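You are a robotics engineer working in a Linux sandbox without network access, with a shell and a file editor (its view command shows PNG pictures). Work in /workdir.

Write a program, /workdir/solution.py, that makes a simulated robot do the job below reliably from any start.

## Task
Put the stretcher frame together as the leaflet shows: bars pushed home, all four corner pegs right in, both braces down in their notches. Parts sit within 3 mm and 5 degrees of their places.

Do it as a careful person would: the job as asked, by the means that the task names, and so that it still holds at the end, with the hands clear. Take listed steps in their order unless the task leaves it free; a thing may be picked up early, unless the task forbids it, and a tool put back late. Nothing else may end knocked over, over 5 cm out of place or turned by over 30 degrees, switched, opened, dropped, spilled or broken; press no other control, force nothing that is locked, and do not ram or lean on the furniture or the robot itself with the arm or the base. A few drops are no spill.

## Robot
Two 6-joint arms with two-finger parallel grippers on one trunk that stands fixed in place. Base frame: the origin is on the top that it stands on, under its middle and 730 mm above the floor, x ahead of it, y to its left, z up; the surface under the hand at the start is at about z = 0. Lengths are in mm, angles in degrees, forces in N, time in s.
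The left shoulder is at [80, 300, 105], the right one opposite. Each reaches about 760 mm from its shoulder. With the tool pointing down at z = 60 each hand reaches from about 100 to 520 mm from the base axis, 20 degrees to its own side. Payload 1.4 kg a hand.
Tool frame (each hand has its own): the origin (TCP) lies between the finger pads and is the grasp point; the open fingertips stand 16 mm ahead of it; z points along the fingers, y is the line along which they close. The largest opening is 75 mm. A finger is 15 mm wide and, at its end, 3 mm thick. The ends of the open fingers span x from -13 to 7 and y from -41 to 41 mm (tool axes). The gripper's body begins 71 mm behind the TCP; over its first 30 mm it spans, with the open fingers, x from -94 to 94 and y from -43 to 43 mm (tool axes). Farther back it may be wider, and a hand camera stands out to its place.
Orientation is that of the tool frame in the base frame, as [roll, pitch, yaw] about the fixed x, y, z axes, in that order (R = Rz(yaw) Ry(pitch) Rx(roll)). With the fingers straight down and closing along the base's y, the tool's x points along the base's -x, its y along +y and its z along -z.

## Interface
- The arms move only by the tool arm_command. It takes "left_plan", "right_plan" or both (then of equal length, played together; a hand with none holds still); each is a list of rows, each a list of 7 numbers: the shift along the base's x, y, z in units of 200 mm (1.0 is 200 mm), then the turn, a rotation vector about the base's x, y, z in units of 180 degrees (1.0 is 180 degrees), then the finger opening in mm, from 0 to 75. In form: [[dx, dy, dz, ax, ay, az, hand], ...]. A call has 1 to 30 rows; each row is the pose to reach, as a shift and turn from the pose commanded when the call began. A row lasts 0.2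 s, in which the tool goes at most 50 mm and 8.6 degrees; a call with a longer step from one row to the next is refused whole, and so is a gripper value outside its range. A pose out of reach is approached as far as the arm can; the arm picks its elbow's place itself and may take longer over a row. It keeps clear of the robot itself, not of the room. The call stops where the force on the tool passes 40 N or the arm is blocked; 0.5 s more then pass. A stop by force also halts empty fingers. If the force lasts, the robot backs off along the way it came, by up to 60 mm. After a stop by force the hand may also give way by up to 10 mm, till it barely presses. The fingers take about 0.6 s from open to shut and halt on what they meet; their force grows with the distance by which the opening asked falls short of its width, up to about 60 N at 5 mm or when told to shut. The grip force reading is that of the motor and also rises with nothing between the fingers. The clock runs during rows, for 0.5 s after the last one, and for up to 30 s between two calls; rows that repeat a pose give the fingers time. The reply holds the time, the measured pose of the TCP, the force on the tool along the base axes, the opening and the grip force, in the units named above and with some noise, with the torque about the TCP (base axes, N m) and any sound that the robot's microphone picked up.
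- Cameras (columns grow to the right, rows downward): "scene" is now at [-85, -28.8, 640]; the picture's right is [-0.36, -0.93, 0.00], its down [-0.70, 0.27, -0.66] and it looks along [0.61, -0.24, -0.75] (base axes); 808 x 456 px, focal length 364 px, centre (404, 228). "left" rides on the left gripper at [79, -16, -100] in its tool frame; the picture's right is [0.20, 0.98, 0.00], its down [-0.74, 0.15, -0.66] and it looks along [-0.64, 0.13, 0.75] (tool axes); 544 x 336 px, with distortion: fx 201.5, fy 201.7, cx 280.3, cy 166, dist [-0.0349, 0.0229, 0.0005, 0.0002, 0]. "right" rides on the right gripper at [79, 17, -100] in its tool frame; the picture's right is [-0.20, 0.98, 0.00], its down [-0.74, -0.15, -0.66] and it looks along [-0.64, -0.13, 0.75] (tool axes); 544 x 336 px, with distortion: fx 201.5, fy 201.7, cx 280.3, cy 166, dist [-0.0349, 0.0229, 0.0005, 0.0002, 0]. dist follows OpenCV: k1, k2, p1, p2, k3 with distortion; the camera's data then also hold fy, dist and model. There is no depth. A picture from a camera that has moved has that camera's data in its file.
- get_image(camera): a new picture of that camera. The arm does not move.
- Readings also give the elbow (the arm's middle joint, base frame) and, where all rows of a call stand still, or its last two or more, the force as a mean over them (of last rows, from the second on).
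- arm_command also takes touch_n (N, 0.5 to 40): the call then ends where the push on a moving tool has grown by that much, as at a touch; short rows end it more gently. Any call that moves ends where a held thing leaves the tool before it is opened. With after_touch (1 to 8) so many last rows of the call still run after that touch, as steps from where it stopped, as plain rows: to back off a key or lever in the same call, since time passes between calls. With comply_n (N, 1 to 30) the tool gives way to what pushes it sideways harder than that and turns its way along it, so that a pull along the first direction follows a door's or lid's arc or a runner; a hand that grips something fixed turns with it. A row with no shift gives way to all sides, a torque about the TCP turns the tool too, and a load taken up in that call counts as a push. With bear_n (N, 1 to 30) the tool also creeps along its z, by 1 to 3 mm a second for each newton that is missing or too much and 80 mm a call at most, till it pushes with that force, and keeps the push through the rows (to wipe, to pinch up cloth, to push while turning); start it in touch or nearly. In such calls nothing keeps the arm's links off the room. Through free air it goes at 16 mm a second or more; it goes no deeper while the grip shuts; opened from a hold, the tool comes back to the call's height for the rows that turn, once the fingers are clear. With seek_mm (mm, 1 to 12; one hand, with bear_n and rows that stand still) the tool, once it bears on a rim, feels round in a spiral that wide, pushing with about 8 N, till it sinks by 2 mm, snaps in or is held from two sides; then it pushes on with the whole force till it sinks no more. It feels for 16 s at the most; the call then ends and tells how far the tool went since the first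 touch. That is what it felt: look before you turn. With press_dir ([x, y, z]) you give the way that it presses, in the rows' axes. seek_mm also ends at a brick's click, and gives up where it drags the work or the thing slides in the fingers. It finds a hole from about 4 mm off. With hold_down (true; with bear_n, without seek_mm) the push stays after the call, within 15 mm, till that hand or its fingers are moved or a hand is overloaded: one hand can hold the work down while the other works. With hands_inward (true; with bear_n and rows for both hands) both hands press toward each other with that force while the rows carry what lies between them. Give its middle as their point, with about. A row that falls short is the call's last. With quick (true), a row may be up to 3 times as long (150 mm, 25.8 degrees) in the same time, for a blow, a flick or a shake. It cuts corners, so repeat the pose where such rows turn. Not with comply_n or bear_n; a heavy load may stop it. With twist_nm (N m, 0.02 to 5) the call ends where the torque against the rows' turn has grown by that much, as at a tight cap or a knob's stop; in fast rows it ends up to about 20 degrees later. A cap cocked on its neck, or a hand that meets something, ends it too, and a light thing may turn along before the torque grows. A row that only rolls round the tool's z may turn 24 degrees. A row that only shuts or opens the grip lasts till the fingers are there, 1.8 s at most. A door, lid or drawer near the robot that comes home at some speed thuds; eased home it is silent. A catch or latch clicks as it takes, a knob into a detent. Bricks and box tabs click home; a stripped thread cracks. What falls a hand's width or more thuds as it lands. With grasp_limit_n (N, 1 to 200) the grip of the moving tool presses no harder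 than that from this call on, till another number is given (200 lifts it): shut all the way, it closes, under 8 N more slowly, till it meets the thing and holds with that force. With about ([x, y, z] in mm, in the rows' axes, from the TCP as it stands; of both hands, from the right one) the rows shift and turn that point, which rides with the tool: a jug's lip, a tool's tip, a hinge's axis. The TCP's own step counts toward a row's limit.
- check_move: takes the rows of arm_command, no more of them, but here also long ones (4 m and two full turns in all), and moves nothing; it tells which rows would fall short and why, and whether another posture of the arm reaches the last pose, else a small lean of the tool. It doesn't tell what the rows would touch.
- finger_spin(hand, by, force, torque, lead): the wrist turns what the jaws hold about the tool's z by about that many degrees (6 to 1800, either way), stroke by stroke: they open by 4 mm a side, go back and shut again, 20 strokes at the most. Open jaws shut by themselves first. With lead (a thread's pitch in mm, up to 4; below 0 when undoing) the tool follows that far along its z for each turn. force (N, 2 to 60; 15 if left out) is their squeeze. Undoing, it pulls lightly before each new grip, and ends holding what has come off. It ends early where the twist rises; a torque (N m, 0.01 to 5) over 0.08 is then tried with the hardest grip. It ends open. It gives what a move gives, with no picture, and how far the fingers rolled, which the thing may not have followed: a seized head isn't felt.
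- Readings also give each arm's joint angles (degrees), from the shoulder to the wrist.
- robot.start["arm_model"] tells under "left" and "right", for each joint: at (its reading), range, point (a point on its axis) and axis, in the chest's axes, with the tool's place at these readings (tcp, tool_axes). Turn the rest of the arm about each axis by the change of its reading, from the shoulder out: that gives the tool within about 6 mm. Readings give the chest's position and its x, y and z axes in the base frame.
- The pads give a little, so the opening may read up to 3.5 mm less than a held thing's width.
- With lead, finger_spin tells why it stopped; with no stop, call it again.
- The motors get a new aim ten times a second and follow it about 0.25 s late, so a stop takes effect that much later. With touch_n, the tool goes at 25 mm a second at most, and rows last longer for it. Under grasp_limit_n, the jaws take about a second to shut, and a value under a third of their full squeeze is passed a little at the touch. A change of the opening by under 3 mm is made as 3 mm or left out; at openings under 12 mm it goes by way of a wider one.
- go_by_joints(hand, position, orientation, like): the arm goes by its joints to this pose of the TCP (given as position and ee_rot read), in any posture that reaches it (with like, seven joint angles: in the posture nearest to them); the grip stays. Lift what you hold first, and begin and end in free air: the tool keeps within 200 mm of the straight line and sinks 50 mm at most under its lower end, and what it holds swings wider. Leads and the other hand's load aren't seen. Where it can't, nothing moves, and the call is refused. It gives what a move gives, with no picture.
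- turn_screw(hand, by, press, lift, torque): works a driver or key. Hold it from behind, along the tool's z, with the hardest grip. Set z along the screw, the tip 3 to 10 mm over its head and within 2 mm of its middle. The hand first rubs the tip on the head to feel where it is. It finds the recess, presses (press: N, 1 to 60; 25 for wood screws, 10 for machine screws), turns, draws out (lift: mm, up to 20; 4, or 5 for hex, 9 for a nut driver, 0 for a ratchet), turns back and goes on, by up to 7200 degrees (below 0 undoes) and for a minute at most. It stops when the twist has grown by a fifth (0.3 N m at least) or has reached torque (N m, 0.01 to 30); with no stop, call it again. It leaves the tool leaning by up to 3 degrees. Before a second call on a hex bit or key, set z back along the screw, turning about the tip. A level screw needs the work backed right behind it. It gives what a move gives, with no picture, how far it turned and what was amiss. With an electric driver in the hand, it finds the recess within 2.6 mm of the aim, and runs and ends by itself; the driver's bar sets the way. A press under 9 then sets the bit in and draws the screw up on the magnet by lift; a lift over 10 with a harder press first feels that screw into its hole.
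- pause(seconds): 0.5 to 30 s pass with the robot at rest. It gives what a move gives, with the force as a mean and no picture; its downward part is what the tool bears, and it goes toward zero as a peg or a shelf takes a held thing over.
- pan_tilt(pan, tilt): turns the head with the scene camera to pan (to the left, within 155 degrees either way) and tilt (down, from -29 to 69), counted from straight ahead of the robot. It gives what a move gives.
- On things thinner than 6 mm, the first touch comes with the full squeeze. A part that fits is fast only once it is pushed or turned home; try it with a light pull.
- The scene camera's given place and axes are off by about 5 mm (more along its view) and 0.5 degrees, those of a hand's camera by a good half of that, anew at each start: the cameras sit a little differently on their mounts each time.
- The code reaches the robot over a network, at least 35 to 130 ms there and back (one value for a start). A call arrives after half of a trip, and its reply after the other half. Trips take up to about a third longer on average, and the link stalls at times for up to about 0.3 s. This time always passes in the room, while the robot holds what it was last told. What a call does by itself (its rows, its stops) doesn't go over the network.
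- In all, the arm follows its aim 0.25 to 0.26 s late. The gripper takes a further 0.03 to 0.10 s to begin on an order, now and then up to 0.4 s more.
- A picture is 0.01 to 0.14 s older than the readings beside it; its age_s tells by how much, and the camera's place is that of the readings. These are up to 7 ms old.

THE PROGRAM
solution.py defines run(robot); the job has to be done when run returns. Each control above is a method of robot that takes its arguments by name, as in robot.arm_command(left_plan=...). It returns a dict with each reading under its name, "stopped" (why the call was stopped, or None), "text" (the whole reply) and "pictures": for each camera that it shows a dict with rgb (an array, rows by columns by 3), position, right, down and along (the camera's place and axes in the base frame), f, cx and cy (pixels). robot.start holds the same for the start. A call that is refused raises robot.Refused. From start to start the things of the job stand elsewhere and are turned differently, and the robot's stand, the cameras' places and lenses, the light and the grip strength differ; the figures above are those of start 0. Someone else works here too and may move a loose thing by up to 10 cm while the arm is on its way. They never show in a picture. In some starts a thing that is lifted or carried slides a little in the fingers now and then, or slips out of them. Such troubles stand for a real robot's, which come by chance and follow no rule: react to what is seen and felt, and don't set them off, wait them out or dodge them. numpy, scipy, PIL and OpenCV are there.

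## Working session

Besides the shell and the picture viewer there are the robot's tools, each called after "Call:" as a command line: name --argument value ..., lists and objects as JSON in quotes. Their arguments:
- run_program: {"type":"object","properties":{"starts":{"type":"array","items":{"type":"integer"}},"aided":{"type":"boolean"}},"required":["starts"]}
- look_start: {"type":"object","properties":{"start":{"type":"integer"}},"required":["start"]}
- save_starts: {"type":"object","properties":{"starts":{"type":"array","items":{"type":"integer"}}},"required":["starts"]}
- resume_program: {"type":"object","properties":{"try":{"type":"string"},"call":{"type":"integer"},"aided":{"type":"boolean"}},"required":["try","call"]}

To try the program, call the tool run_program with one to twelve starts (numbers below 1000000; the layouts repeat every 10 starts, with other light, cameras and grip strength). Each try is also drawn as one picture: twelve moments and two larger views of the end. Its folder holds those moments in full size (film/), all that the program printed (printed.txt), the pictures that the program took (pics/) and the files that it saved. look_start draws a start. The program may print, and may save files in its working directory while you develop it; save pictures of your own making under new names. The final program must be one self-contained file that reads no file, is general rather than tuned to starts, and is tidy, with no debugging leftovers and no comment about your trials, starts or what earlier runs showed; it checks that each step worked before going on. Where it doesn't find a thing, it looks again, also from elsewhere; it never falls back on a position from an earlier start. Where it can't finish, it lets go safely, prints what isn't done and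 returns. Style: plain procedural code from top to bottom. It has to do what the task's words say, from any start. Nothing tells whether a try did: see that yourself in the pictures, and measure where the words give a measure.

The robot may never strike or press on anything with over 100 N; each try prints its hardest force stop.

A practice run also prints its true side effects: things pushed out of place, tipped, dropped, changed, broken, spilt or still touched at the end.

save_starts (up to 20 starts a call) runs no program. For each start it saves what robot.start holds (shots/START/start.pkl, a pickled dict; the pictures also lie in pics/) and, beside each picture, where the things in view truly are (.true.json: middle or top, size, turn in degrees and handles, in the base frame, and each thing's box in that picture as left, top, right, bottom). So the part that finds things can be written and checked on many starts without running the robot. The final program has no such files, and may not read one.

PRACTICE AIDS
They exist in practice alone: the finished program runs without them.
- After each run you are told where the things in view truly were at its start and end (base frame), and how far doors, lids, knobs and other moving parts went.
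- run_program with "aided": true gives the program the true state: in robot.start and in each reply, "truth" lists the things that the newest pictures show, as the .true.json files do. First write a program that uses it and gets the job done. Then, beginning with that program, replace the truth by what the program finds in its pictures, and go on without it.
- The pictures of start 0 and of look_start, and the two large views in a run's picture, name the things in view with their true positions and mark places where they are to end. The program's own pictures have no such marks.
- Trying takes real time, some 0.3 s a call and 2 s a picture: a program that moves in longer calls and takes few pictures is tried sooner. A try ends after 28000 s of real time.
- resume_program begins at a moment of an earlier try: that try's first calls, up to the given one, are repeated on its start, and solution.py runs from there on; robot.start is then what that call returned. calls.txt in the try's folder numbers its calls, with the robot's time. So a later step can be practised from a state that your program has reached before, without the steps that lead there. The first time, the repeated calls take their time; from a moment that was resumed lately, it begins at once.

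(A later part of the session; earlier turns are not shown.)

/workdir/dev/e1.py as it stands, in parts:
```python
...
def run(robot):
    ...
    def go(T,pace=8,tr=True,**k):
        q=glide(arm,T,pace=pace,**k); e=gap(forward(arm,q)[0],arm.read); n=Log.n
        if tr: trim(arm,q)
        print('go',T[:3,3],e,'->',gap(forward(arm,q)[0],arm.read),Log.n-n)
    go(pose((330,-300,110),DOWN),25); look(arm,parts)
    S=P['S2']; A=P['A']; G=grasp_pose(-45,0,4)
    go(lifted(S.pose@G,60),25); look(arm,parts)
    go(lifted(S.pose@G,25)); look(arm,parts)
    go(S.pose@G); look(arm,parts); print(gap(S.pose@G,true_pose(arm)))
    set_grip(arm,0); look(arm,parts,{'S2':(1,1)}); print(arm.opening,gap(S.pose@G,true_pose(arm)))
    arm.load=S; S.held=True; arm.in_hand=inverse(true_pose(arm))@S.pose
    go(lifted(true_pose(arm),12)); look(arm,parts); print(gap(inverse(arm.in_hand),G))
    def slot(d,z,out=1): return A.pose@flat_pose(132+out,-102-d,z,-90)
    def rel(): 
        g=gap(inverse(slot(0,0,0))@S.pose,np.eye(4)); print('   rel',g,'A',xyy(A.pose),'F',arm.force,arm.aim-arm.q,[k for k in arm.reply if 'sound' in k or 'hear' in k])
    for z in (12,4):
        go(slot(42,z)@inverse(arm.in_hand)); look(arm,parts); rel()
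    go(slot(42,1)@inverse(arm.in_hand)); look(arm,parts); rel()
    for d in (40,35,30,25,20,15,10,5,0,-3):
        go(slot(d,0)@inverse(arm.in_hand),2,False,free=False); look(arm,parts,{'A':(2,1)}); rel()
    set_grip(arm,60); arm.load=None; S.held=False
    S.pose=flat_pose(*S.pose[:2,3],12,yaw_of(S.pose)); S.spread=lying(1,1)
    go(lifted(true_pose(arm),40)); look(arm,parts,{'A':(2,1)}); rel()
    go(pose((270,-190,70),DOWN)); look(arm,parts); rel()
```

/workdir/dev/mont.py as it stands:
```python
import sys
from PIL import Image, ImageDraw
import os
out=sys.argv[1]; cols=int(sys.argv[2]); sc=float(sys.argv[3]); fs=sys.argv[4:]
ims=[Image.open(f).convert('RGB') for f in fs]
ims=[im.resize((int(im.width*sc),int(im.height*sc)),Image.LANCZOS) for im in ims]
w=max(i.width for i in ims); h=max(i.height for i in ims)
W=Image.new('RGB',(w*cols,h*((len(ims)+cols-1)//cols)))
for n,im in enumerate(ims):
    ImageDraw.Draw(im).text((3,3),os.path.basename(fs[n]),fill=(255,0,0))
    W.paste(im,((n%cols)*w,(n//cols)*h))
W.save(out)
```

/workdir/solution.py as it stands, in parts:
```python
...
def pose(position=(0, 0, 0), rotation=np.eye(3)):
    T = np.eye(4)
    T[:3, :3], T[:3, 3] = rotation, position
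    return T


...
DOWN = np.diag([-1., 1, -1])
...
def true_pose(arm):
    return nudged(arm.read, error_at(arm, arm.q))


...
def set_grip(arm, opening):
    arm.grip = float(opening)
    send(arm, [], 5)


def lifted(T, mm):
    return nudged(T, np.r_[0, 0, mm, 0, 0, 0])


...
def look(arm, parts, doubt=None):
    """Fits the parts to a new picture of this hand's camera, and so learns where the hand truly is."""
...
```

```bash
cd /workdir && cat runs/008_start0/printed.txt; ls runs/008_start0 runs/008_start0/ov
```

```text
0.9915611814345991
go [ 330. -300.  110.] [ 1.3 -4.2  2.  -0.5 -0.5 -0.5] -> [-0.4  0.6 -0.9 -0.1 -0.5  0. ] 5
  [8] look r [ 0.9  1.5  0.9 -0.3 -0.7 -7.2] A:135/1.0 B:139/1.0 S1:146/1.0 S2:130/1.0 sb:128/1.0
go [320.1 -81.4  91.7] [ 2.2 -2.7 -2.  -0.1 -0.4 -0.2] -> [-0.4 -0.2 -0.2  0.1 -0.5  0.1] 5
  [15] look r [-9.3  0.1  0.7 -0.2 -0.6 -0.2] board:46/1.0 A:215/1.0 S1:43/1.0 S2:237/1.0 lb:113/1.0 p1:35/1.0 p2:40/1.0 p3:47/1.0 holder:165/1.0
go [320.  -81.6  56.7] [ 0.4  1.1 -0.1  0.2 -0.1  0.1] -> [-0.   0.5  0.9 -0.4 -0.  -0. ] 5
  [22] look r [-1.3  0.7 -0.4 -0.   0.3  0.1] A:183/1.0 S1:17/0.9 S2:233/1.0 lb:119/1.0 p1:40/1.0 p2:46/1.0 p3:15/1.0 holder:115/0.9
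go [319.9 -81.7  31.9] [ 1.  -1.6  0.7  0.1 -0.1 -0.1] -> [ 0.3  0.4  0.8 -0.  -0.1  0.1] 5
  [29] look r [ 0.2 -1.  -0.1 -0.1 -0.1  0. ] A:187/1.0 S2:224/1.0 lb:126/1.0 p0:33/0.6 p1:46/1.0 p2:27/1.0 holder:101/1.0
[ 0.1  1.2  0.9  0.1 -0.   0.1]
  [31] look r [-0.1 -0.   0.1 -0.   0.   0.1] A:187/1.0 S2:211/1.0 lb:158/1.0 p0:39/0.7 p1:45/1.0 p2:27/1.0 holder:126/0.9
35.6 [ 0.3 -0.1  0.9  0.1 -0.   0.6]
go [319.6 -83.   43.1] [ 1.5  1.2  3.   0.5 -0.5  0.1] -> [ 1.5  1.3  1.1  0.5 -0.9  0. ] 5
  [38] look r [ 0.5  0.4  0.2  0.2 -0.2 -0.1] A:185/1.0 S1:16/1.0 S2:211/1.0 lb:154/1.0 p0:34/0.7 p1:45/1.0 p2:41/1.0 holder:134/1.0
[-0.2  0.  -1.1  0.3 -0.  -0.6]
go [ 348.5 -172.8   42.8] [ 1.4 -0.1  4.9 -0.1 -0.6  0.4] -> [ 0.7  0.5  0.8 -0.5  0.2  0.2] 5
  [45] look r [-5.4 -0.4 -0.5  0.1 -0.6 -0.9] A:61/0.1 S1:56/0.7 S2:183/1.0 lb:143/1.0
   rel [35.9 -0.5 11.2  0.5 -0.8 -1.1] A [ 250.3 -306.2   12.1   90.1] F [-0.7 -0.6  1.4] [-0.3  0.9  0.2 -0.4 -0.8 -0.9] []
go [ 348.7 -172.9   35. ] [ 0.3 -0.6  1.8 -0.  -0.2 -0.2] -> [-0.  -0.  -0.5  0.3 -0.2  0. ] 3
  [50] look r [-7.6 -5.2  3.6 -0.   2.   2.9] A:59/0.8 S1:47/0.6 S2:183/1.0 lb:140/0.8 holder:14/0.1
   rel [32.9 -0.9  6.3 -0.3  2.2  3.5] A [ 249.7 -305.9   12.1   89.5] F [-3.1 -2.3 -1.3] [ 0.2  0.8 -1.   1.   0.8  0.6] []
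go [ 349.6 -173.7   32. ] [ 2.5  0.5  0.6  0.2 -0.5  0. ] -> [ 2.1  0.8  0.7 -0.2 -0.5 -0.1] 5
  [57] look r [-3.5 -3.   2.4  0.1  0.9  1.1] A:54/0.9 S1:51/0.8 S2:183/1.0 lb:129/0.8
   rel [34.8 -1.   1.7  0.4  1.4  1.6] A [ 249.8 -305.7   12.1   89.1] F [-0.8  0.4  4. ] [-0.3  0.9  0.5 -3.5 -0.3 -0.6] []
go [ 348.7 -174.2   30.9] [ 2.5  1.4 -1.   0.2 -0.8 -0.1] -> [ 2.5  1.4 -1.   0.2 -0.8 -0.1] 0
  [59] look r [ 4.1  0.6 -0.7  0.4 -0.6 -0.6] A:52/0.9 S1:52/0.9 S2:183/1.0 lb:118/0.8
   rel [35.4  3.3  0.2  0.1  0.2  1. ] A [ 252.6 -305.4   12.1   87.6] F [ 0.5 -0.3  5. ] [-0.2  0.9  1.  -1.7  0.9  0.9] []
go [ 349.8 -176.4   30.9] [ 1.  -0.4 -1.2 -0.1  0.2 -0.1] -> [ 1.  -0.4 -1.2 -0.1  0.2 -0.1] 0
  [61] look r [ 4.2  0.3 -0.8  0.2 -0.6 -0.5] A:58/0.8 S1:58/0.9 S2:183/1.0 lb:114/0.8
   rel [35.8  1.4  1.   0.3 -0.8 -0. ] A [ 254.5 -304.4   12.1   87.2] F [6.5 3.8 1.9] [-0.6 -1.   0.4 -0.7  0.8  0.7] []
go [ 347.6 -175.7   30.9] [-0.7 -1.  -1.1 -0.1  0.4 -0. ] -> [-0.7 -1.  -1.1 -0.1  0.4 -0. ] 0
  [63] look r [ 4.7 -1.5 -0.5  0.1 -0.3 -0.7] A:64/0.8 S1:62/1.0 S2:183/1.0 lb:103/0.9
   rel [34.2  0.5  1.1  0.2 -0.7 -0.5] A [ 255.4 -304.2   12.1   87. ] F [8.8 3.2 1. ] [ 0.1 -1.2  0.7  0.8  0.7  0.6] []
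go [ 344.  -175.6   30.9] [-0.  -0.1 -0.7 -0.2 -0.   0.2] -> [-0.  -0.1 -0.7 -0.2 -0.   0.2] 0
  [65] look r [ 2.  -1.2 -0.6 -0.3 -0.1 -0.1] A:72/0.8 B:18/0.5 S1:62/1.0 S2:175/1.0 sb:15/1.0 lb:108/1.0
   rel [27.2  0.2  0.2 -0.1 -0.1 -0.3] A [ 255.3 -304.6   12.1   87. ] F [6.8 0.9 1.1] [ 0.4 -1.3  0.8  0.6 -0.5  0.4] []
go [ 338.9 -175.8   30.9] [-1.9 -0.  -0.1 -0.1  0.3 -0. ] -> [-1.9 -0.  -0.1 -0.1  0.3 -0. ] 0
  [67] look r [ 0.2 -0.7  0.  -0.1  0.2 -0. ] A:97/0.6 B:19/0.5 S1:64/1.0 S2:168/1.0 sb:14/1.0 lb:114/0.9
   rel [22.3  1.1  0.2  0.  -0.2 -0. ] A [ 255.3 -305.4   12.1   87. ] F [7.5 1.3 1. ] [ 0.3 -1.5  0.9 -0.6 -0.8  0.8] []
go [ 333.8 -176.3   31. ] [-3.  -0.1 -0.3 -0.   0.4 -0.1] -> [-3.  -0.1 -0.3 -0.   0.4 -0.1] 0
  [69] look r [ 0.3 -0.4  0.2  0.1  0.1  0. ] A:128/0.5 B:20/0.5 S1:62/1.0 S2:157/1.0 sb:14/0.9 lb:115/1.0
   rel [18.5  1.5  0.6  0.1 -0.3  0.1] A [ 255.3 -306.    12.    87. ] F [7.7 0.9 0.5] [ 0.3 -1.7  1.2 -0.7 -0.9  0.8] []
go [ 328.7 -176.6   31. ] [-0.2  1.  -0.4 -0.1  0.3  0.1] -> [-0.2  1.  -0.4 -0.1  0.3  0.1] 0
  [71] look r [ 0.9 -0.5  0.   0.   0.1  0.1] A:183/0.6 B:28/0.6 S1:65/1.0 S2:140/1.0 lb:119/1.0
   rel [11.2  0.   0.5  0.1 -0.2 -0.1] A [ 255.4 -306.5   12.    87. ] F [6.6 0.7 1. ] [ 0.4 -1.   0.4 -0.5 -0.9  0.7] []
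go [ 323.7 -176.8   31.1] [-0.8  0.1 -0.1 -0.3  0.   0.4] -> [-0.8  0.1 -0.1 -0.3  0.   0.4] 0
  [73] look r [ 0.6 -0.4  0.1 -0.  -0.1 -0. ] A:181/0.6 B:31/0.6 S1:68/1.0 S2:138/1.0 sb:12/1.0 lb:122/1.0
   rel [ 6.5  0.4  0.2  0.3 -0.1 -0.4] A [ 255.2 -306.5   12.    87. ] F [6.5 0.6 0.3] [ 0.5 -1.4  0.8 -0.4 -0.6  0.5] []
go [ 318.5 -176.6   31.1] [-1.1  1.8 -0.1 -0.1  0.2  0.2] -> [-1.1  1.8 -0.1 -0.1  0.2  0.2] 0
  [75] look r [-0.1  0.2  0.3  0.2  0.2  0.1] A:167/0.5 B:32/0.6 S1:72/1.0 S2:75/1.0 sb:14/1.0 lb:122/1.0
   rel [ 1.2 -0.4  0.4  0.3 -0.  -0.3] A [ 255.5 -307.    12.    87.2] F [7.  1.7 0.7] [ 0.6 -1.3  0.6 -0.6  0.8  0.9] []
go [ 315.4 -176.7   31.1] [-1.8  1.7 -0.1 -0.   0.3  0.3] -> [-1.8  1.7 -0.1 -0.   0.3  0.3] 0
  [77] look r [ 0.4 -0.   0.3  0.1  0.1 -0.1] A:275/0.7 B:35/0.6 S1:77/1.0 S2:78/1.0 sb:15/0.9 lb:119/1.0
   rel [ 0.3 -0.6  0.7  0.1 -0.1 -0.5] A [ 254.5 -307.3   12.    87.2] F [6.8 0.9 0.7] [ 0.6 -1.3  0.7 -0.4  0.7  0.8] []
go [ 316.9 -177.9   71.7] [-0.4  1.4 -0.  -0.1  0.   0.1] -> [-0.1 -0.3 -0.3 -0.1  0.  -0.1] 1
  [81] look r [ 0.5 -1.3  0.  -0.1 -0.   0. ] A:151/0.6 B:54/0.8 S1:110/1.0 S2:112/1.0 sb:43/1.0 lb:175/1.0 holder:29/1.0
   rel [ 0.5 -0.9  0.   0.   0.  -0.5] A [ 254.7 -306.8   11.9   87.2] F [ 1.3 -0.8 -3.3] [ 0.2 -1.4 -0.9  0.6 -0.6  0.7] []
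go [ 270. -190.   70.] [-0.8 -0.3 -1.2 -0.2  0.2  0.2] -> [ 0.3  0.1  0.3 -0.1  0.3 -0. ] 4
  [87] look r [ 0.6 -0.   0.2  0.1 -0.   0.1] A:255/0.6 B:62/0.9 S1:117/1.0 S2:79/1.0 sb:48/1.0 lb:165/1.0 p0:25/0.8 holder:46/1.0
   rel [-0.  -0.2  0.1 -0.   0.  -0.5] A [ 255.7 -307.2   11.8   87.1] F [4.2 1.5 0. ] [ 0.2 -1.   0.7  0.6  0.7  0.8] []
runs/008_start0:
calls.txt
film
film.png
log.pkl
ov
pics
printed.txt
solution.py

runs/008_start0/ov:
0008.jpg
0015.jpg
0022.jpg
0029.jpg
0031.jpg
0038.jpg
0045.jpg
0050.jpg
0057.jpg
0059.jpg
0061.jpg
0063.jpg
0065.jpg
0067.jpg
0069.jpg
0071.jpg
0073.jpg
0075.jpg
0077.jpg
0081.jpg
0087.jpg
```

```bash
cd /workdir && python3 dev/mont.py tmp/m.png 3 0.6 runs/008_start0/ov/00{38,45,50,59,63,67,71,77,87}.jpg; cat runs/008_start0/calls.txt | sed -n 36,48p | cut -c1-200
```

```text
36 55.2 s arm_command
37 56.7 s arm_command
38 56.8 s get_image
39 60.7 s arm_command
40 62.3 s arm_command
41 63.9 s arm_command
42 65.4 s arm_command
43 67.0 s arm_command
44 68.5 s arm_command
45 68.6 s get_image
46 70.5 s arm_command
47 72.1 s arm_command
48 73.6 s arm_command
```

View /workdir/tmp/m.png

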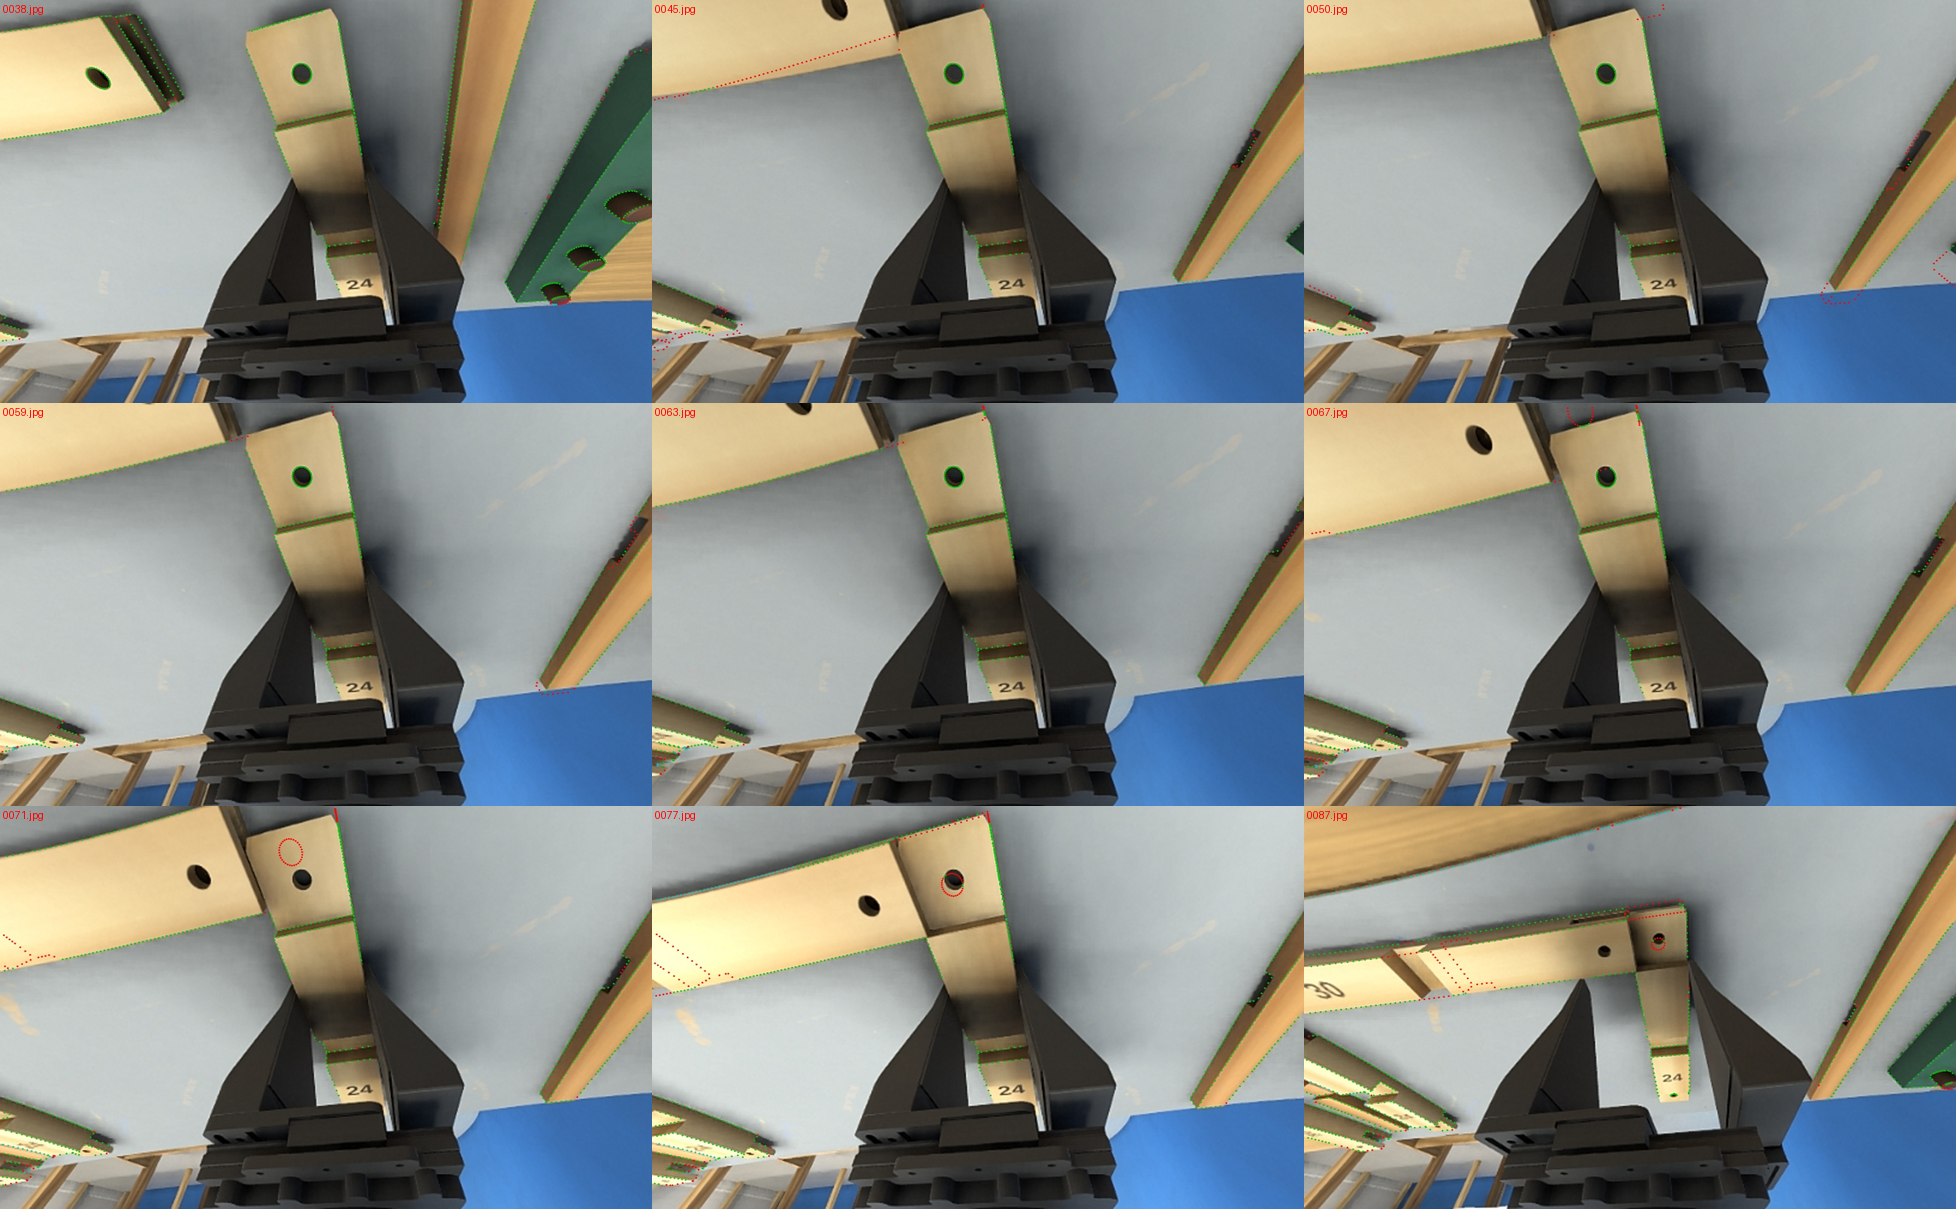

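View /workdir/runs/008_start0/film.png

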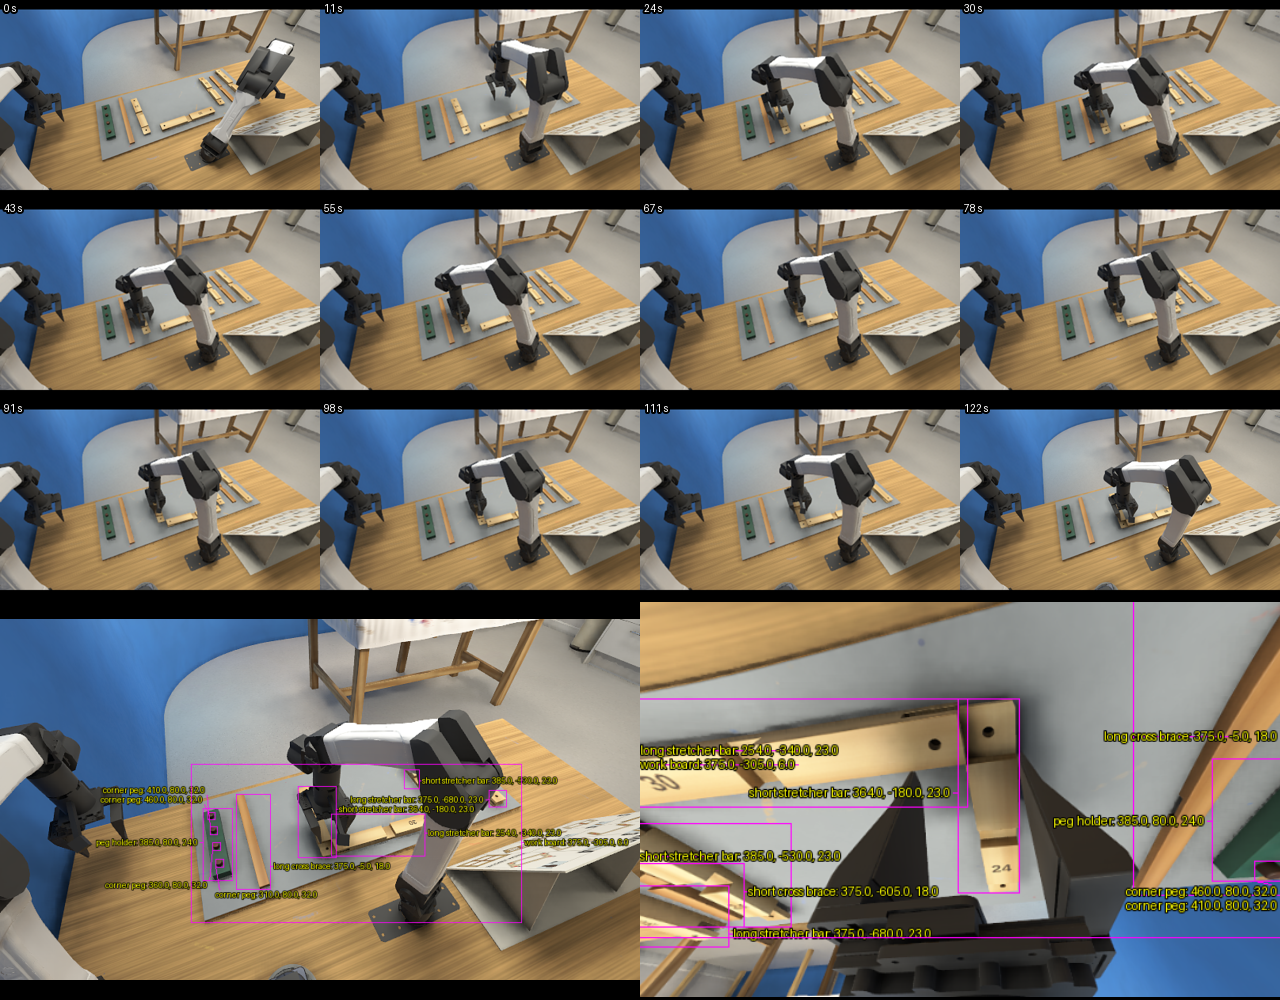

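```bash
cd /workdir && python3 - <<'E'
s=open('dev/e1.py').read()
s=s.replace("go(lifted(true_pose(arm),12)); look","go(lifted(true_pose(arm),35)); look")
s=s.replace("for z in (12,4):\n        go(slot(42,z)","for z in (35,6):\n        go(slot(46,z)")
s=s.replace("for d in (40,35,30,25,20,15,10,5,0,-3):","for d in (40,36,32,28,24,20,15,10,5,0,-3,-8):")
open('dev/e1.py','w').write(s)
E
cat src/[0-9]*.py dev/dbg.py dev/e1.py > solution.py
```

```text
(no output)
```

Call:
run_program --starts '[0]' --aided true

```text
start 0: the program ran to its end; ended at 134 s after 95 calls; force stops 0; side effects: none; picture: runs/009_start0/film.png
truly, at the start (base frame, mm): long stretcher bar middle [250.0, -305.0, 23.0], turned 90.0 degrees; long stretcher bar middle [375.0, -680.0, 23.0], turned -179.0 degrees; short stretcher bar middle [385.0, -530.0, 23.0], turned 88.0 degrees; short stretcher bar middle [365.0, -80.0, 23.0], turned 92.0 degrees; short cross brace middle [375.0, -605.0, 18.0], turned 180.0 degrees; long cross brace middle [375.0, -5.0, 18.0], turned 180.0 degrees; corner peg middle [460.0, 80.0, 32.0], turned 90.0 degrees; corner peg middle [410.0, 80.0, 32.0], turned 90.0 degrees; corner peg middle [360.0, 80.0, 32.0], turned 90.0 degrees; corner peg middle [310.0, 80.0, 32.0], turned 90.0 degrees; leaflet middle [17.0, -629.0, 133.0], turned 89.0 degrees; peg holder middle [385.0, 80.0, 24.0], turned 90.0 degrees; work board middle [375.0, -305.0, 6.0], turned 90.0 degrees
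truly, at the end (base frame, mm): long stretcher bar middle [234.0, -305.0, 23.0], turned 96.0 degrees; long stretcher bar middle [375.0, -680.0, 23.0], turned -179.0 degrees; short stretcher bar middle [385.0, -530.0, 23.0], turned 88.0 degrees; short stretcher bar middle [325.0, -166.0, 23.0], turned 94.0 degrees; short cross brace middle [375.0, -605.0, 18.0], turned -180.0 degrees; long cross brace middle [375.0, -5.0, 18.0], turned -180.0 degrees; corner peg middle [460.0, 80.0, 32.0], turned 90.0 degrees; corner peg middle [410.0, 80.0, 32.0], turned 90.0 degrees; corner peg middle [360.0, 80.0, 32.0], turned 90.0 degrees; corner peg middle [310.0, 80.0, 32.0], turned 90.0 degrees; work board middle [375.0, -305.0, 6.0], turned 90.0 degrees; peg holder middle [385.0, 80.0, 24.0], turned 90.0 degrees
249.2 -307.1   12.1   90.4] F [5.7 1.  0.2] [ 0.4 -1.5  0.6 -0.5 -0.9  0.7] []
go [ 314.5 -173.6   31.3] [-1.4  0.2 -0.   0.   0.2  0.1] -> [-1.4  0.2 -0.   0.   0.2  0.1] 0
  [72] look r [ 0.1 -0.4 -0.2  0.  -0.   0.1] A:184/1.0 S1:61/1.0 S2:140/1.0 lb:129/1.0 holder:17/0.9
   rel [12.7 -0.3  0.1  0.  -0.3 -0.3] A [ 248.6 -307.    12.1   90.6] F [ 6.9  2.3 -0.1] [ 0.4 -1.5  0.7 -0.5 -0.9  0.8] []
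go [ 308.4 -173.2   31.2] [-1.3 -0.3  0.3 -0.   0.3  0.1] -> [-1.3 -0.3  0.3 -0.   0.3  0.1] 0
  [74] look r [ 0.1 -0.6  0.2  0.1  0.   0. ] A:172/1.0 S1:62/1.0 S2:134/1.0 sb:13/0.9 lb:132/1.0 holder:19/1.0
   rel [10.  -0.8  0.2  0.  -0.2 -0.8] A [ 246.8 -307.    12.1   91.4] F [ 6.8  1.9 -0.4] [ 0.4 -1.5  0.6 -0.4 -0.9  0.7] []
go [ 299.9 -172.6   31.2] [-2.  -0.2 -0.1 -0.   0.3  0.3] -> [-2.  -0.2 -0.1 -0.   0.3  0.3] 0
  [76] look r [ 0.  -0.3  0.1  0.1 -0.1  0. ] A:182/1.0 B:13/0.5 S1:63/1.0 S2:132/1.0 sb:14/0.9 lb:137/1.0 holder:25/1.0
   rel [ 8.8 -2.3  0.4  0.  -0.4 -1.6] A [ 243.3 -306.8   12.2   92.8] F [ 5.9  2.2 -1.1] [ 0.4 -1.6  0.8 -0.5 -0.9  0.5] []
go [ 290.1 -171.3   31.3] [-1.7  0.2  0.2 -0.   0.3  0.3] -> [-1.7  0.2  0.2 -0.   0.3  0.3] 0
  [78] look r [-0.4 -0.1 -0.   0.  -0.1 -0.1] board:14/0.9 A:221/1.0 S1:64/1.0 S2:120/1.0 sb:14/0.9 lb:143/1.0 holder:37/0.8
   rel [ 5.6 -2.9  0.1 -0.  -0.3 -1.9] A [ 239.2 -306.6   12.2   94.2] F [ 5.3  1.8 -1.3] [ 0.5 -1.5  0.7 -0.5 -0.9 -0.8] []
go [ 277.7 -170.3   31.2] [-1.1 -0.6  0.3 -0.2  0.3  0.1] -> [-1.1 -0.6  0.3 -0.2  0.3  0.1] 0
  [80] look r [ 0.6  1.6  0.  -0.2 -0.  -0.3] board:124/1.0 A:329/1.0 S1:57/1.0 S2:121/0.9 lb:144/1.0 p0:32/0.7 holder:47/0.8
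   rel [ 3.4 -3.3 -0.3 -0.  -0.1 -2.3] A [ 234.1 -304.5   12.2   96.1] F [ 6.6  1.6 -1.3] [ 0.4 -1.4  0.5 -0.3 -0.7 -0.7] []
go [ 279.4 -168.5   71.8] [-0.   1.9 -0.2 -0.   0.5  0.3] -> [ 0.4 -0.1 -0.   0.3 -0.3 -0.1] 5
  [88] look r [ 0.1  0.8  0.5  0.3 -0.1  0.1] board:136/1.0 A:298/1.0 B:30/0.8 S1:101/1.0 S2:217/0.9 sb:26/1.0 lb:166/1.0 p0:32/1.0 p1:38/1.0 holder:81/1.0
   rel [ 3.3 -3.3 -0.3 -0.   0.  -2.3] A [ 234.  -305.1   12.2   96.2] F [-2.8 -2.2 -1.5] [ 0.2  1.  -0.7  0.6  0.7  0.7] []
go [ 270. -190.   70.] [-0.9  0.4 -3.5 -0.1  0.3  0.2] -> [-0.   0.3  2.5 -0.4  0.4  0.2] 5
  [95] look r [-0.9  0.5  0.2 -0.1  0.2  0.3] board:12/0.9 A:265/1.0 B:62/0.9 S1:116/1.0 S2:112/0.9 sb:47/1.0 lb:148/1.0 p0:25/0.8 holder:47/1.0
   rel [ 2.9 -3.2 -0.2 -0.  -0.  -2.3] A [ 234.3 -305.1   12.1   96.2] F [5.3 2.8 1.7] [-0.2 -1.   0.5 -0.4 -0.6 -0.9] []
```

```bash
cd /workdir && grep -a rel runs/009_start0/printed.txt | cut -c1-110; python3 dev/mont.py tmp/m.png 3 0.6 runs/009_start0/ov/00{58,62,64,66,70,74,78,80,95}.jpg 2>&1 || ls runs/009_start0/ov
```

```text
   rel [46.5 -0.8 35.4  0.3 -0.4 -0.2] A [ 249.8 -305.8   12.1   90.1] F [ 4.7  0.7 -1.4] [ 0.3 -1.3  0.1 -0.4
   rel [45.3  1.9  6.9  0.3 -0.3 -0. ] A [ 249.8 -305.9   12.1   90.1] F [ 6.2  3.6 -0.7] [-0.2 -1.5  0.1 -0.2
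   rel [43.1  1.2  2.7  0.1 -1.1 -0.1] A [ 249.8 -305.9   12.1   90. ] F [ 6.2  1.4 -1. ] [ 0.2 -1.3  0.5 -0.5
   rel [39.8 -0.2  0.1 -0.2  0.  -0. ] A [ 249.9 -306.4   12.1   90.1] F [-2.1 -1.6  1.9] [ 0.1  0.9  0.7  0.2
   rel [37.7  1.8  0.  -0.3  0.  -0.1] A [ 250.  -307.6   12.1   90.1] F [8.6 0.9 0.3] [ 0.3 -1.8  1.3 -1.  -1
   rel [33.2 -0.8 -0.  -0.1 -0.1 -0.1] A [ 249.7 -306.8   12.1   90.3] F [ 7.   1.5 -0.2] [ 0.2 -1.5  0.6 -0.5
   rel [28.4  1.3  0.  -0.1 -0.1 -0. ] A [ 249.7 -306.8   12.1   90.3] F [ 7.4  1.  -0.2] [ 0.2 -1.5  0.6 -0.5
   rel [25.6  1.   0.1 -0.1 -0.1  0.1] A [ 249.2 -306.9   12.1   90.4] F [ 7.5  1.1 -0.8] [ 0.3 -1.7  0.8 -0.6
   rel [21.7  1.1  0.2 -0.  -0.4  0. ] A [ 249.  -306.7   12.1   90.3] F [7.3 1.1 0.7] [ 0.3 -1.6  0.8 -0.5 -1
   rel [16.   0.5  0.1 -0.  -0.2 -0.1] A [ 249.2 -307.1   12.1   90.4] F [5.7 1.  0.2] [ 0.4 -1.5  0.6 -0.5 -0
   rel [12.7 -0.3  0.1  0.  -0.3 -0.3] A [ 248.6 -307.    12.1   90.6] F [ 6.9  2.3 -0.1] [ 0.4 -1.5  0.7 -0.5
   rel [10.  -0.8  0.2  0.  -0.2 -0.8] A [ 246.8 -307.    12.1   91.4] F [ 6.8  1.9 -0.4] [ 0.4 -1.5  0.6 -0.4
   rel [ 8.8 -2.3  0.4  0.  -0.4 -1.6] A [ 243.3 -306.8   12.2   92.8] F [ 5.9  2.2 -1.1] [ 0.4 -1.6  0.8 -0.5
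   rel [ 5.6 -2.9  0.1 -0.  -0.3 -1.9] A [ 239.2 -306.6   12.2   94.2] F [ 5.3  1.8 -1.3] [ 0.5 -1.5  0.7 -0.5
   rel [ 3.4 -3.3 -0.3 -0.  -0.1 -2.3] A [ 234.1 -304.5   12.2   96.1] F [ 6.6  1.6 -1.3] [ 0.4 -1.4  0.5 -0.3
   rel [ 3.3 -3.3 -0.3 -0.   0.  -2.3] A [ 234.  -305.1   12.2   96.2] F [-2.8 -2.2 -1.5] [ 0.2  1.  -0.7  0.6
   rel [ 2.9 -3.2 -0.2 -0.  -0.  -2.3] A [ 234.3 -305.1   12.1   96.2] F [5.3 2.8 1.7] [-0.2 -1.   0.5 -0.4 -0
```

View /workdir/tmp/m.png

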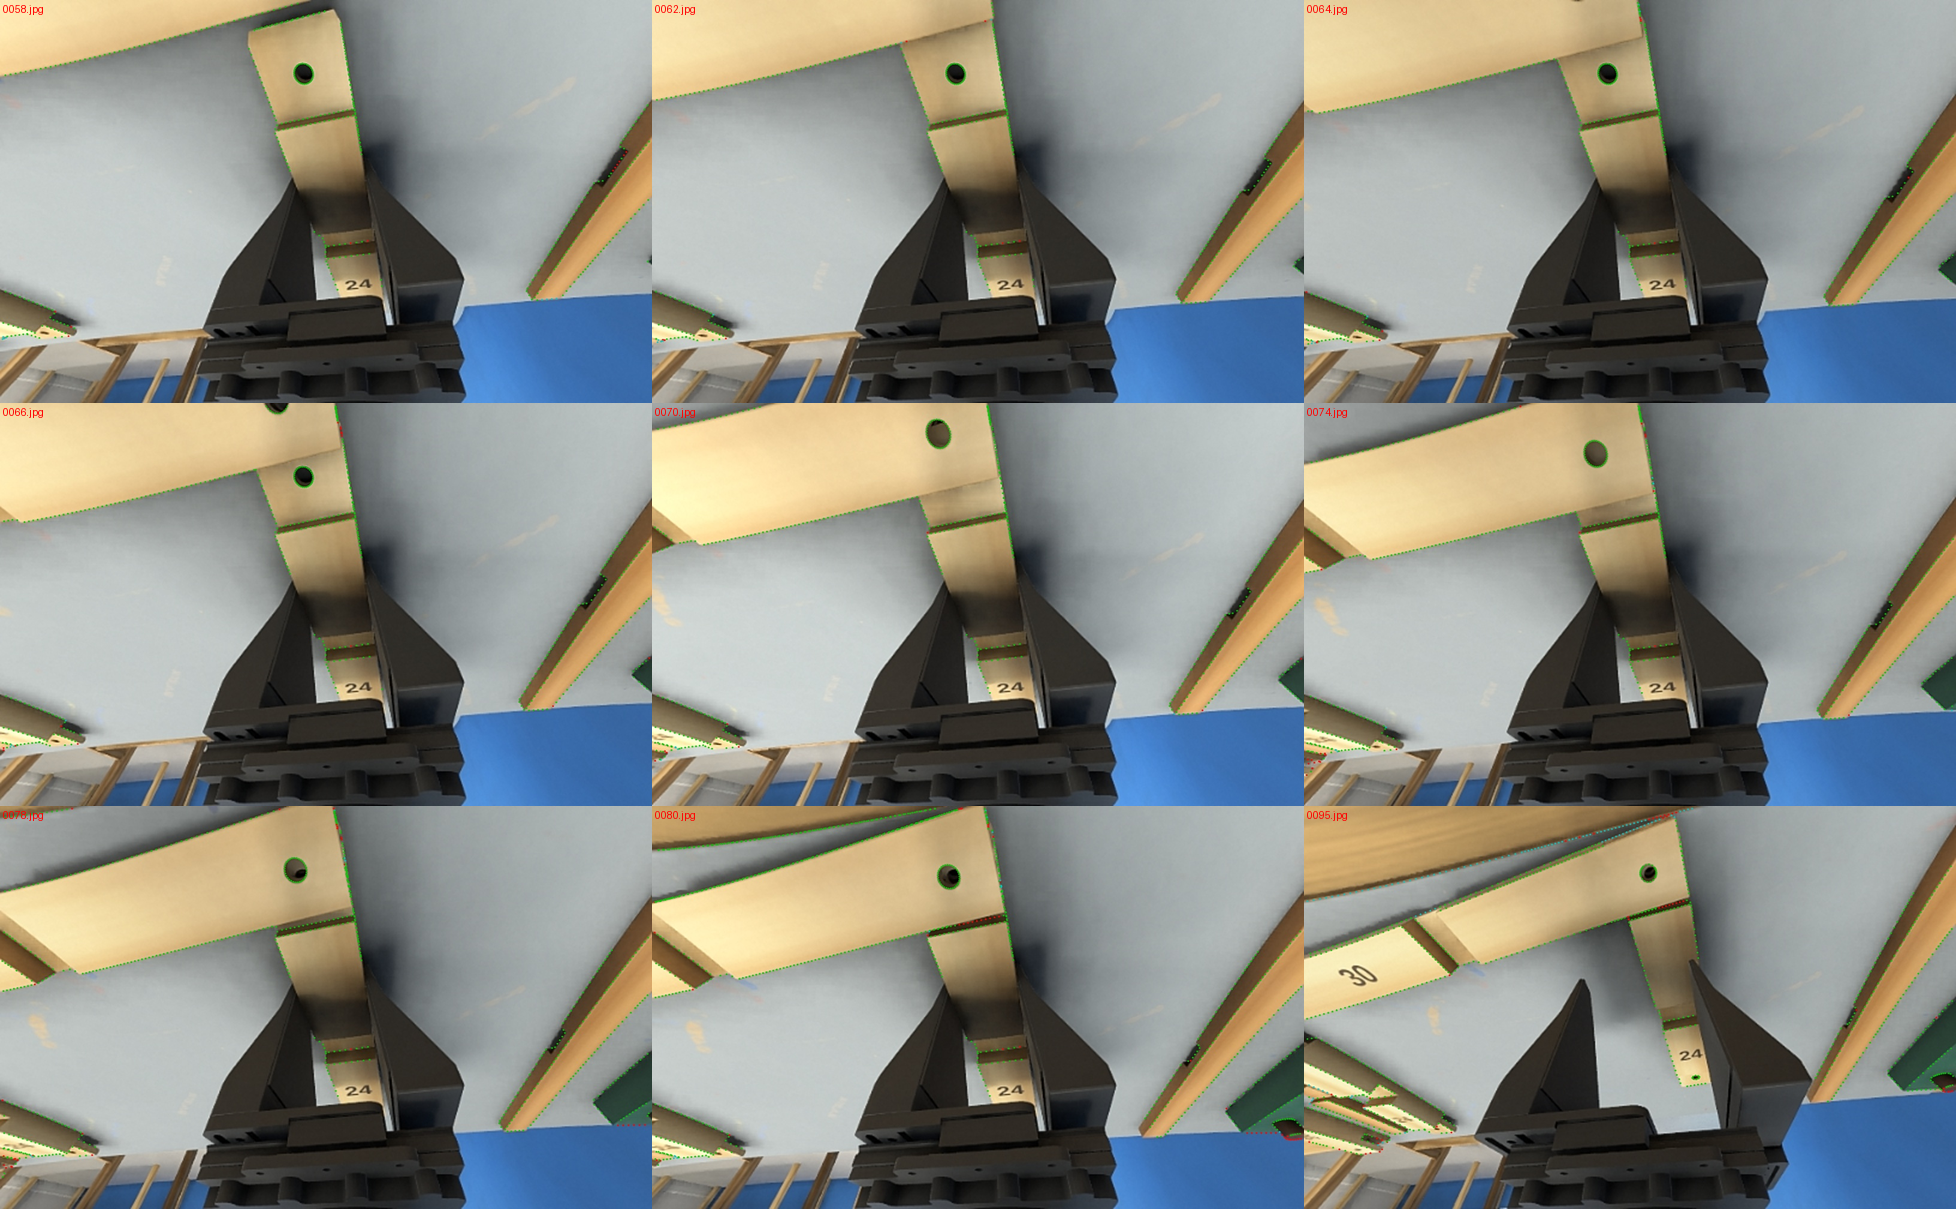

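```bash
cd /workdir && python3 - <<'E'
s=open('dev/e1.py').read()
s=s.replace("for d in (40,36,32,28,24,20,15,10,5,0,-3,-8):","for d in (38,32,26):")
i=s.index("    go(pose((270,-190,70),DOWN))")
s=s[:i]+"""    set_grip(arm,20)
    both={'A':(2,1),'S2':(3,1)}
    go(S.pose@pose((0,0,45),DOWN)); look(arm,parts); rel()
    go(S.pose@pose((-2,0,9.5+3+15.7),DOWN),4); look(arm,parts,both); rel()
    for d in (22,18,14,11,8,5,2,0,-2,-5):
        go(slot(d,0,0)@pose((-12.5+6.6,0,9.5+3+15.7),DOWN),2,False,free=False); look(arm,parts,both); rel()
    go(lifted(true_pose(arm),40)); look(arm,parts,both); rel()
    go(pose((270,-190,70),DOWN)); look(arm,parts); rel()
"""
open('dev/e1.py','w').write(s)
E
cat src/[0-9]*.py dev/dbg.py dev/e1.py > solution.py
```

```text
(no output)
```

Call:
run_program --starts '[0]' --aided true

```text
start 0: the program ran to its end; ended at 176 s after 122 calls; force stops 0; side effects: none; picture: runs/010_start0/film.png
truly, at the start (base frame, mm): long stretcher bar middle [250.0, -305.0, 23.0], turned 90.0 degrees; long stretcher bar middle [375.0, -680.0, 23.0], turned -179.0 degrees; short stretcher bar middle [385.0, -530.0, 23.0], turned 88.0 degrees; short stretcher bar middle [365.0, -80.0, 23.0], turned 92.0 degrees; short cross brace middle [375.0, -605.0, 18.0], turned 180.0 degrees; long cross brace middle [375.0, -5.0, 18.0], turned 180.0 degrees; corner peg middle [460.0, 80.0, 32.0], turned 90.0 degrees; corner peg middle [410.0, 80.0, 32.0], turned 90.0 degrees; corner peg middle [360.0, 80.0, 32.0], turned 90.0 degrees; corner peg middle [310.0, 80.0, 32.0], turned 90.0 degrees; leaflet middle [17.0, -629.0, 133.0], turned 89.0 degrees; peg holder middle [385.0, 80.0, 24.0], turned 90.0 degrees; work board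 middle [375.0, -305.0, 6.0], turned 90.0 degrees
truly, at the end (base frame, mm): long stretcher bar middle [250.0, -305.0, 23.0], turned 90.0 degrees; long stretcher bar middle [375.0, -680.0, 23.0], turned -179.0 degrees; short stretcher bar middle [385.0, -530.0, 23.0], turned 88.0 degrees; short stretcher bar middle [469.0, -147.0, 30.0], turned 129.0 degrees; short cross brace middle [375.0, -605.0, 18.0], turned 180.0 degrees; long cross brace middle [375.0, -5.0, 18.0], turned -180.0 degrees; corner peg middle [460.0, 80.0, 32.0], turned 90.0 degrees; corner peg middle [410.0, 80.0, 32.0], turned 90.0 degrees; corner peg middle [360.0, 80.0, 32.0], turned 90.0 degrees; corner peg middle [310.0, 80.0, 32.0], turned 90.0 degrees; work board middle [375.0, -305.0, 6.0], turned 90.0 degrees; peg holder middle [385.0, 80.0, 24.0], turned 90.0 degrees
  40.6] [ 0.8  0.2  2.   0.3 -0.4  0.1] -> [ 0.8  0.2  2.   0.3 -0.4  0.1] 0
  [98] look r [ 0.5  2.4 -1.7 -0.1 -0.8 -0.4] A:88/0.8 S1:43/1.0 S2:152/0.0 lb:148/1.0
   rel [33.2  6.6 -0.3 -0.1 -0.1 -0.6] A [ 248.2 -310.8   12.2   89.2] F [ 6.1  1.9 -0.5] [ 0.2 -1.6  0.5 -0.8 -0.8  0.5] []
go [ 351.1 -180.1   40.5] [ 0.9  1.9  2.   0.4 -0.5 -0.1] -> [ 0.9  1.9  2.   0.4 -0.5 -0.1] 0
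  [100] look r [-1.2  0.9  0.3  0.  -0.   0.3] S1:54/1.0 S2:167/0.0 lb:119/0.9
   rel [34.4  6.9 -0.3 -0.1 -0.1 -1.1] A [ 249.3 -310.8   12.2   90.2] F [6.6 3.8 0. ] [-0.4 -1.6  1.1 -0.9 -0.9 -0.6] []
go [ 346.9 -178.4   40.5] [ 1.9  0.6  2.6  0.2 -0.6  0. ] -> [ 1.9  0.6  2.6  0.2 -0.6  0. ] 0
  [102] look r [ 0.3 -1.  -0.3 -0.1 -0.  -0.4] A:155/1.0 S1:54/1.0 S2:165/0.0 lb:124/1.0
   rel [37.5  3.9 -0.2 -0.1 -0.1 -1.1] A [ 249.5 -310.9   12.2   90.1] F [6.7 1.3 0.6] [ 0.3 -1.5  0.9 -0.8 -0.7 -0.6] []
go [ 345.3 -178.7   40.5] [ 1.2  1.   3.8  0.3 -0.8  0. ] -> [ 1.2  1.   3.8  0.3 -0.8  0. ] 0
  [104] look r [-0.1 -0.   0.3 -0.   0.  -0.1] A:61/1.0 S1:53/1.0 S2:168/0.0 lb:124/1.0
   rel [35.7  1.5 -0.2 -0.1 -0.1 -0.9] A [ 249.4 -311.    12.2   90.2] F [ 6.8  1.9 -0.2] [ 0.4 -1.9  1.  -0.8 -0.7 -0.5] []
go [ 343.2 -178.8   40.5] [ 1.   0.8  1.9  0.2 -0.7  0.2] -> [ 1.   0.8  1.9  0.2 -0.7  0.2] 0
  [106] look r [-0.1 -0.2 -0.3  0.   0.   0.1] A:58/1.0 S1:54/1.0 S2:178/0.0 lb:125/1.0
   rel [34.5 -0.6 -0.2 -0.1 -0.1 -1.2] A [ 249.5 -310.3   12.2   90.1] F [8.2 1.4 0.1] [ 0.4 -1.7  1.3 -1.1 -0.7  0.6] []
go [ 340.4 -178.2   40.5] [ 1.3  0.2  1.9  0.2 -0.7  0.1] -> [ 1.3  0.2  1.9  0.2 -0.7  0.1] 0
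  [108] look r [ 0.3 -0.5  0.   0.   0.   0.1] A:61/1.0 S1:55/1.0 S2:146/0.0 lb:129/1.0
   rel [32.  -6.6 -0.3 -0.1 -0.1 -2. ] A [ 249.7 -306.4   12.2   90.2] F [ 7.   0.8 -0.4] [ 0.3 -1.7  1.3 -1.1 -0.7  0.5] []
go [ 339.3 -178.6   78.5] [-0.9  1.4  0.4  0.2 -0.   0. ] -> [ 0.4 -0.2 -1.   0.  -0.3  0. ] 5
  [115] look r [-0.8 -0.8  0.6  0.2  0.   0.1] A:100/1.0 B:44/0.8 S1:95/1.0 S2:147/0.0 sb:29/1.0 lb:175/1.0 holder:39/1.0
   rel [31.4 -3.4 -0.3 -0.1 -0.1 -4.2] A [ 249.5 -306.6   12.2   90.2] F [ 0.8 -0.8 -3.2] [ 0.2 -1.3 -0.6 -0.9  0.8  0.5] []
go [ 270. -190.   70.] [ 1.4  0.6 -1.1  0.  -0.1  0.2] -> [ 0.3 -0.4  0.6 -0.2  0.3 -0.1] 5
  [122] look r [ 0.4 -1.   0.9 -0.1 -0.  -0.1] A:302/1.0 B:65/0.9 S1:116/1.0 S2:79/0.1 sb:49/1.0 lb:171/1.0 p0:24/0.8 holder:47/1.0
   rel [30.5 -5.4 -0.2 -0.1 -0.1 -3.2] A [ 250.1 -306.1   12.2   90.2] F [4.5 1.  0.3] [ 0.2 -1.2  0.7 -0.7 -0.5  0.6] []
```

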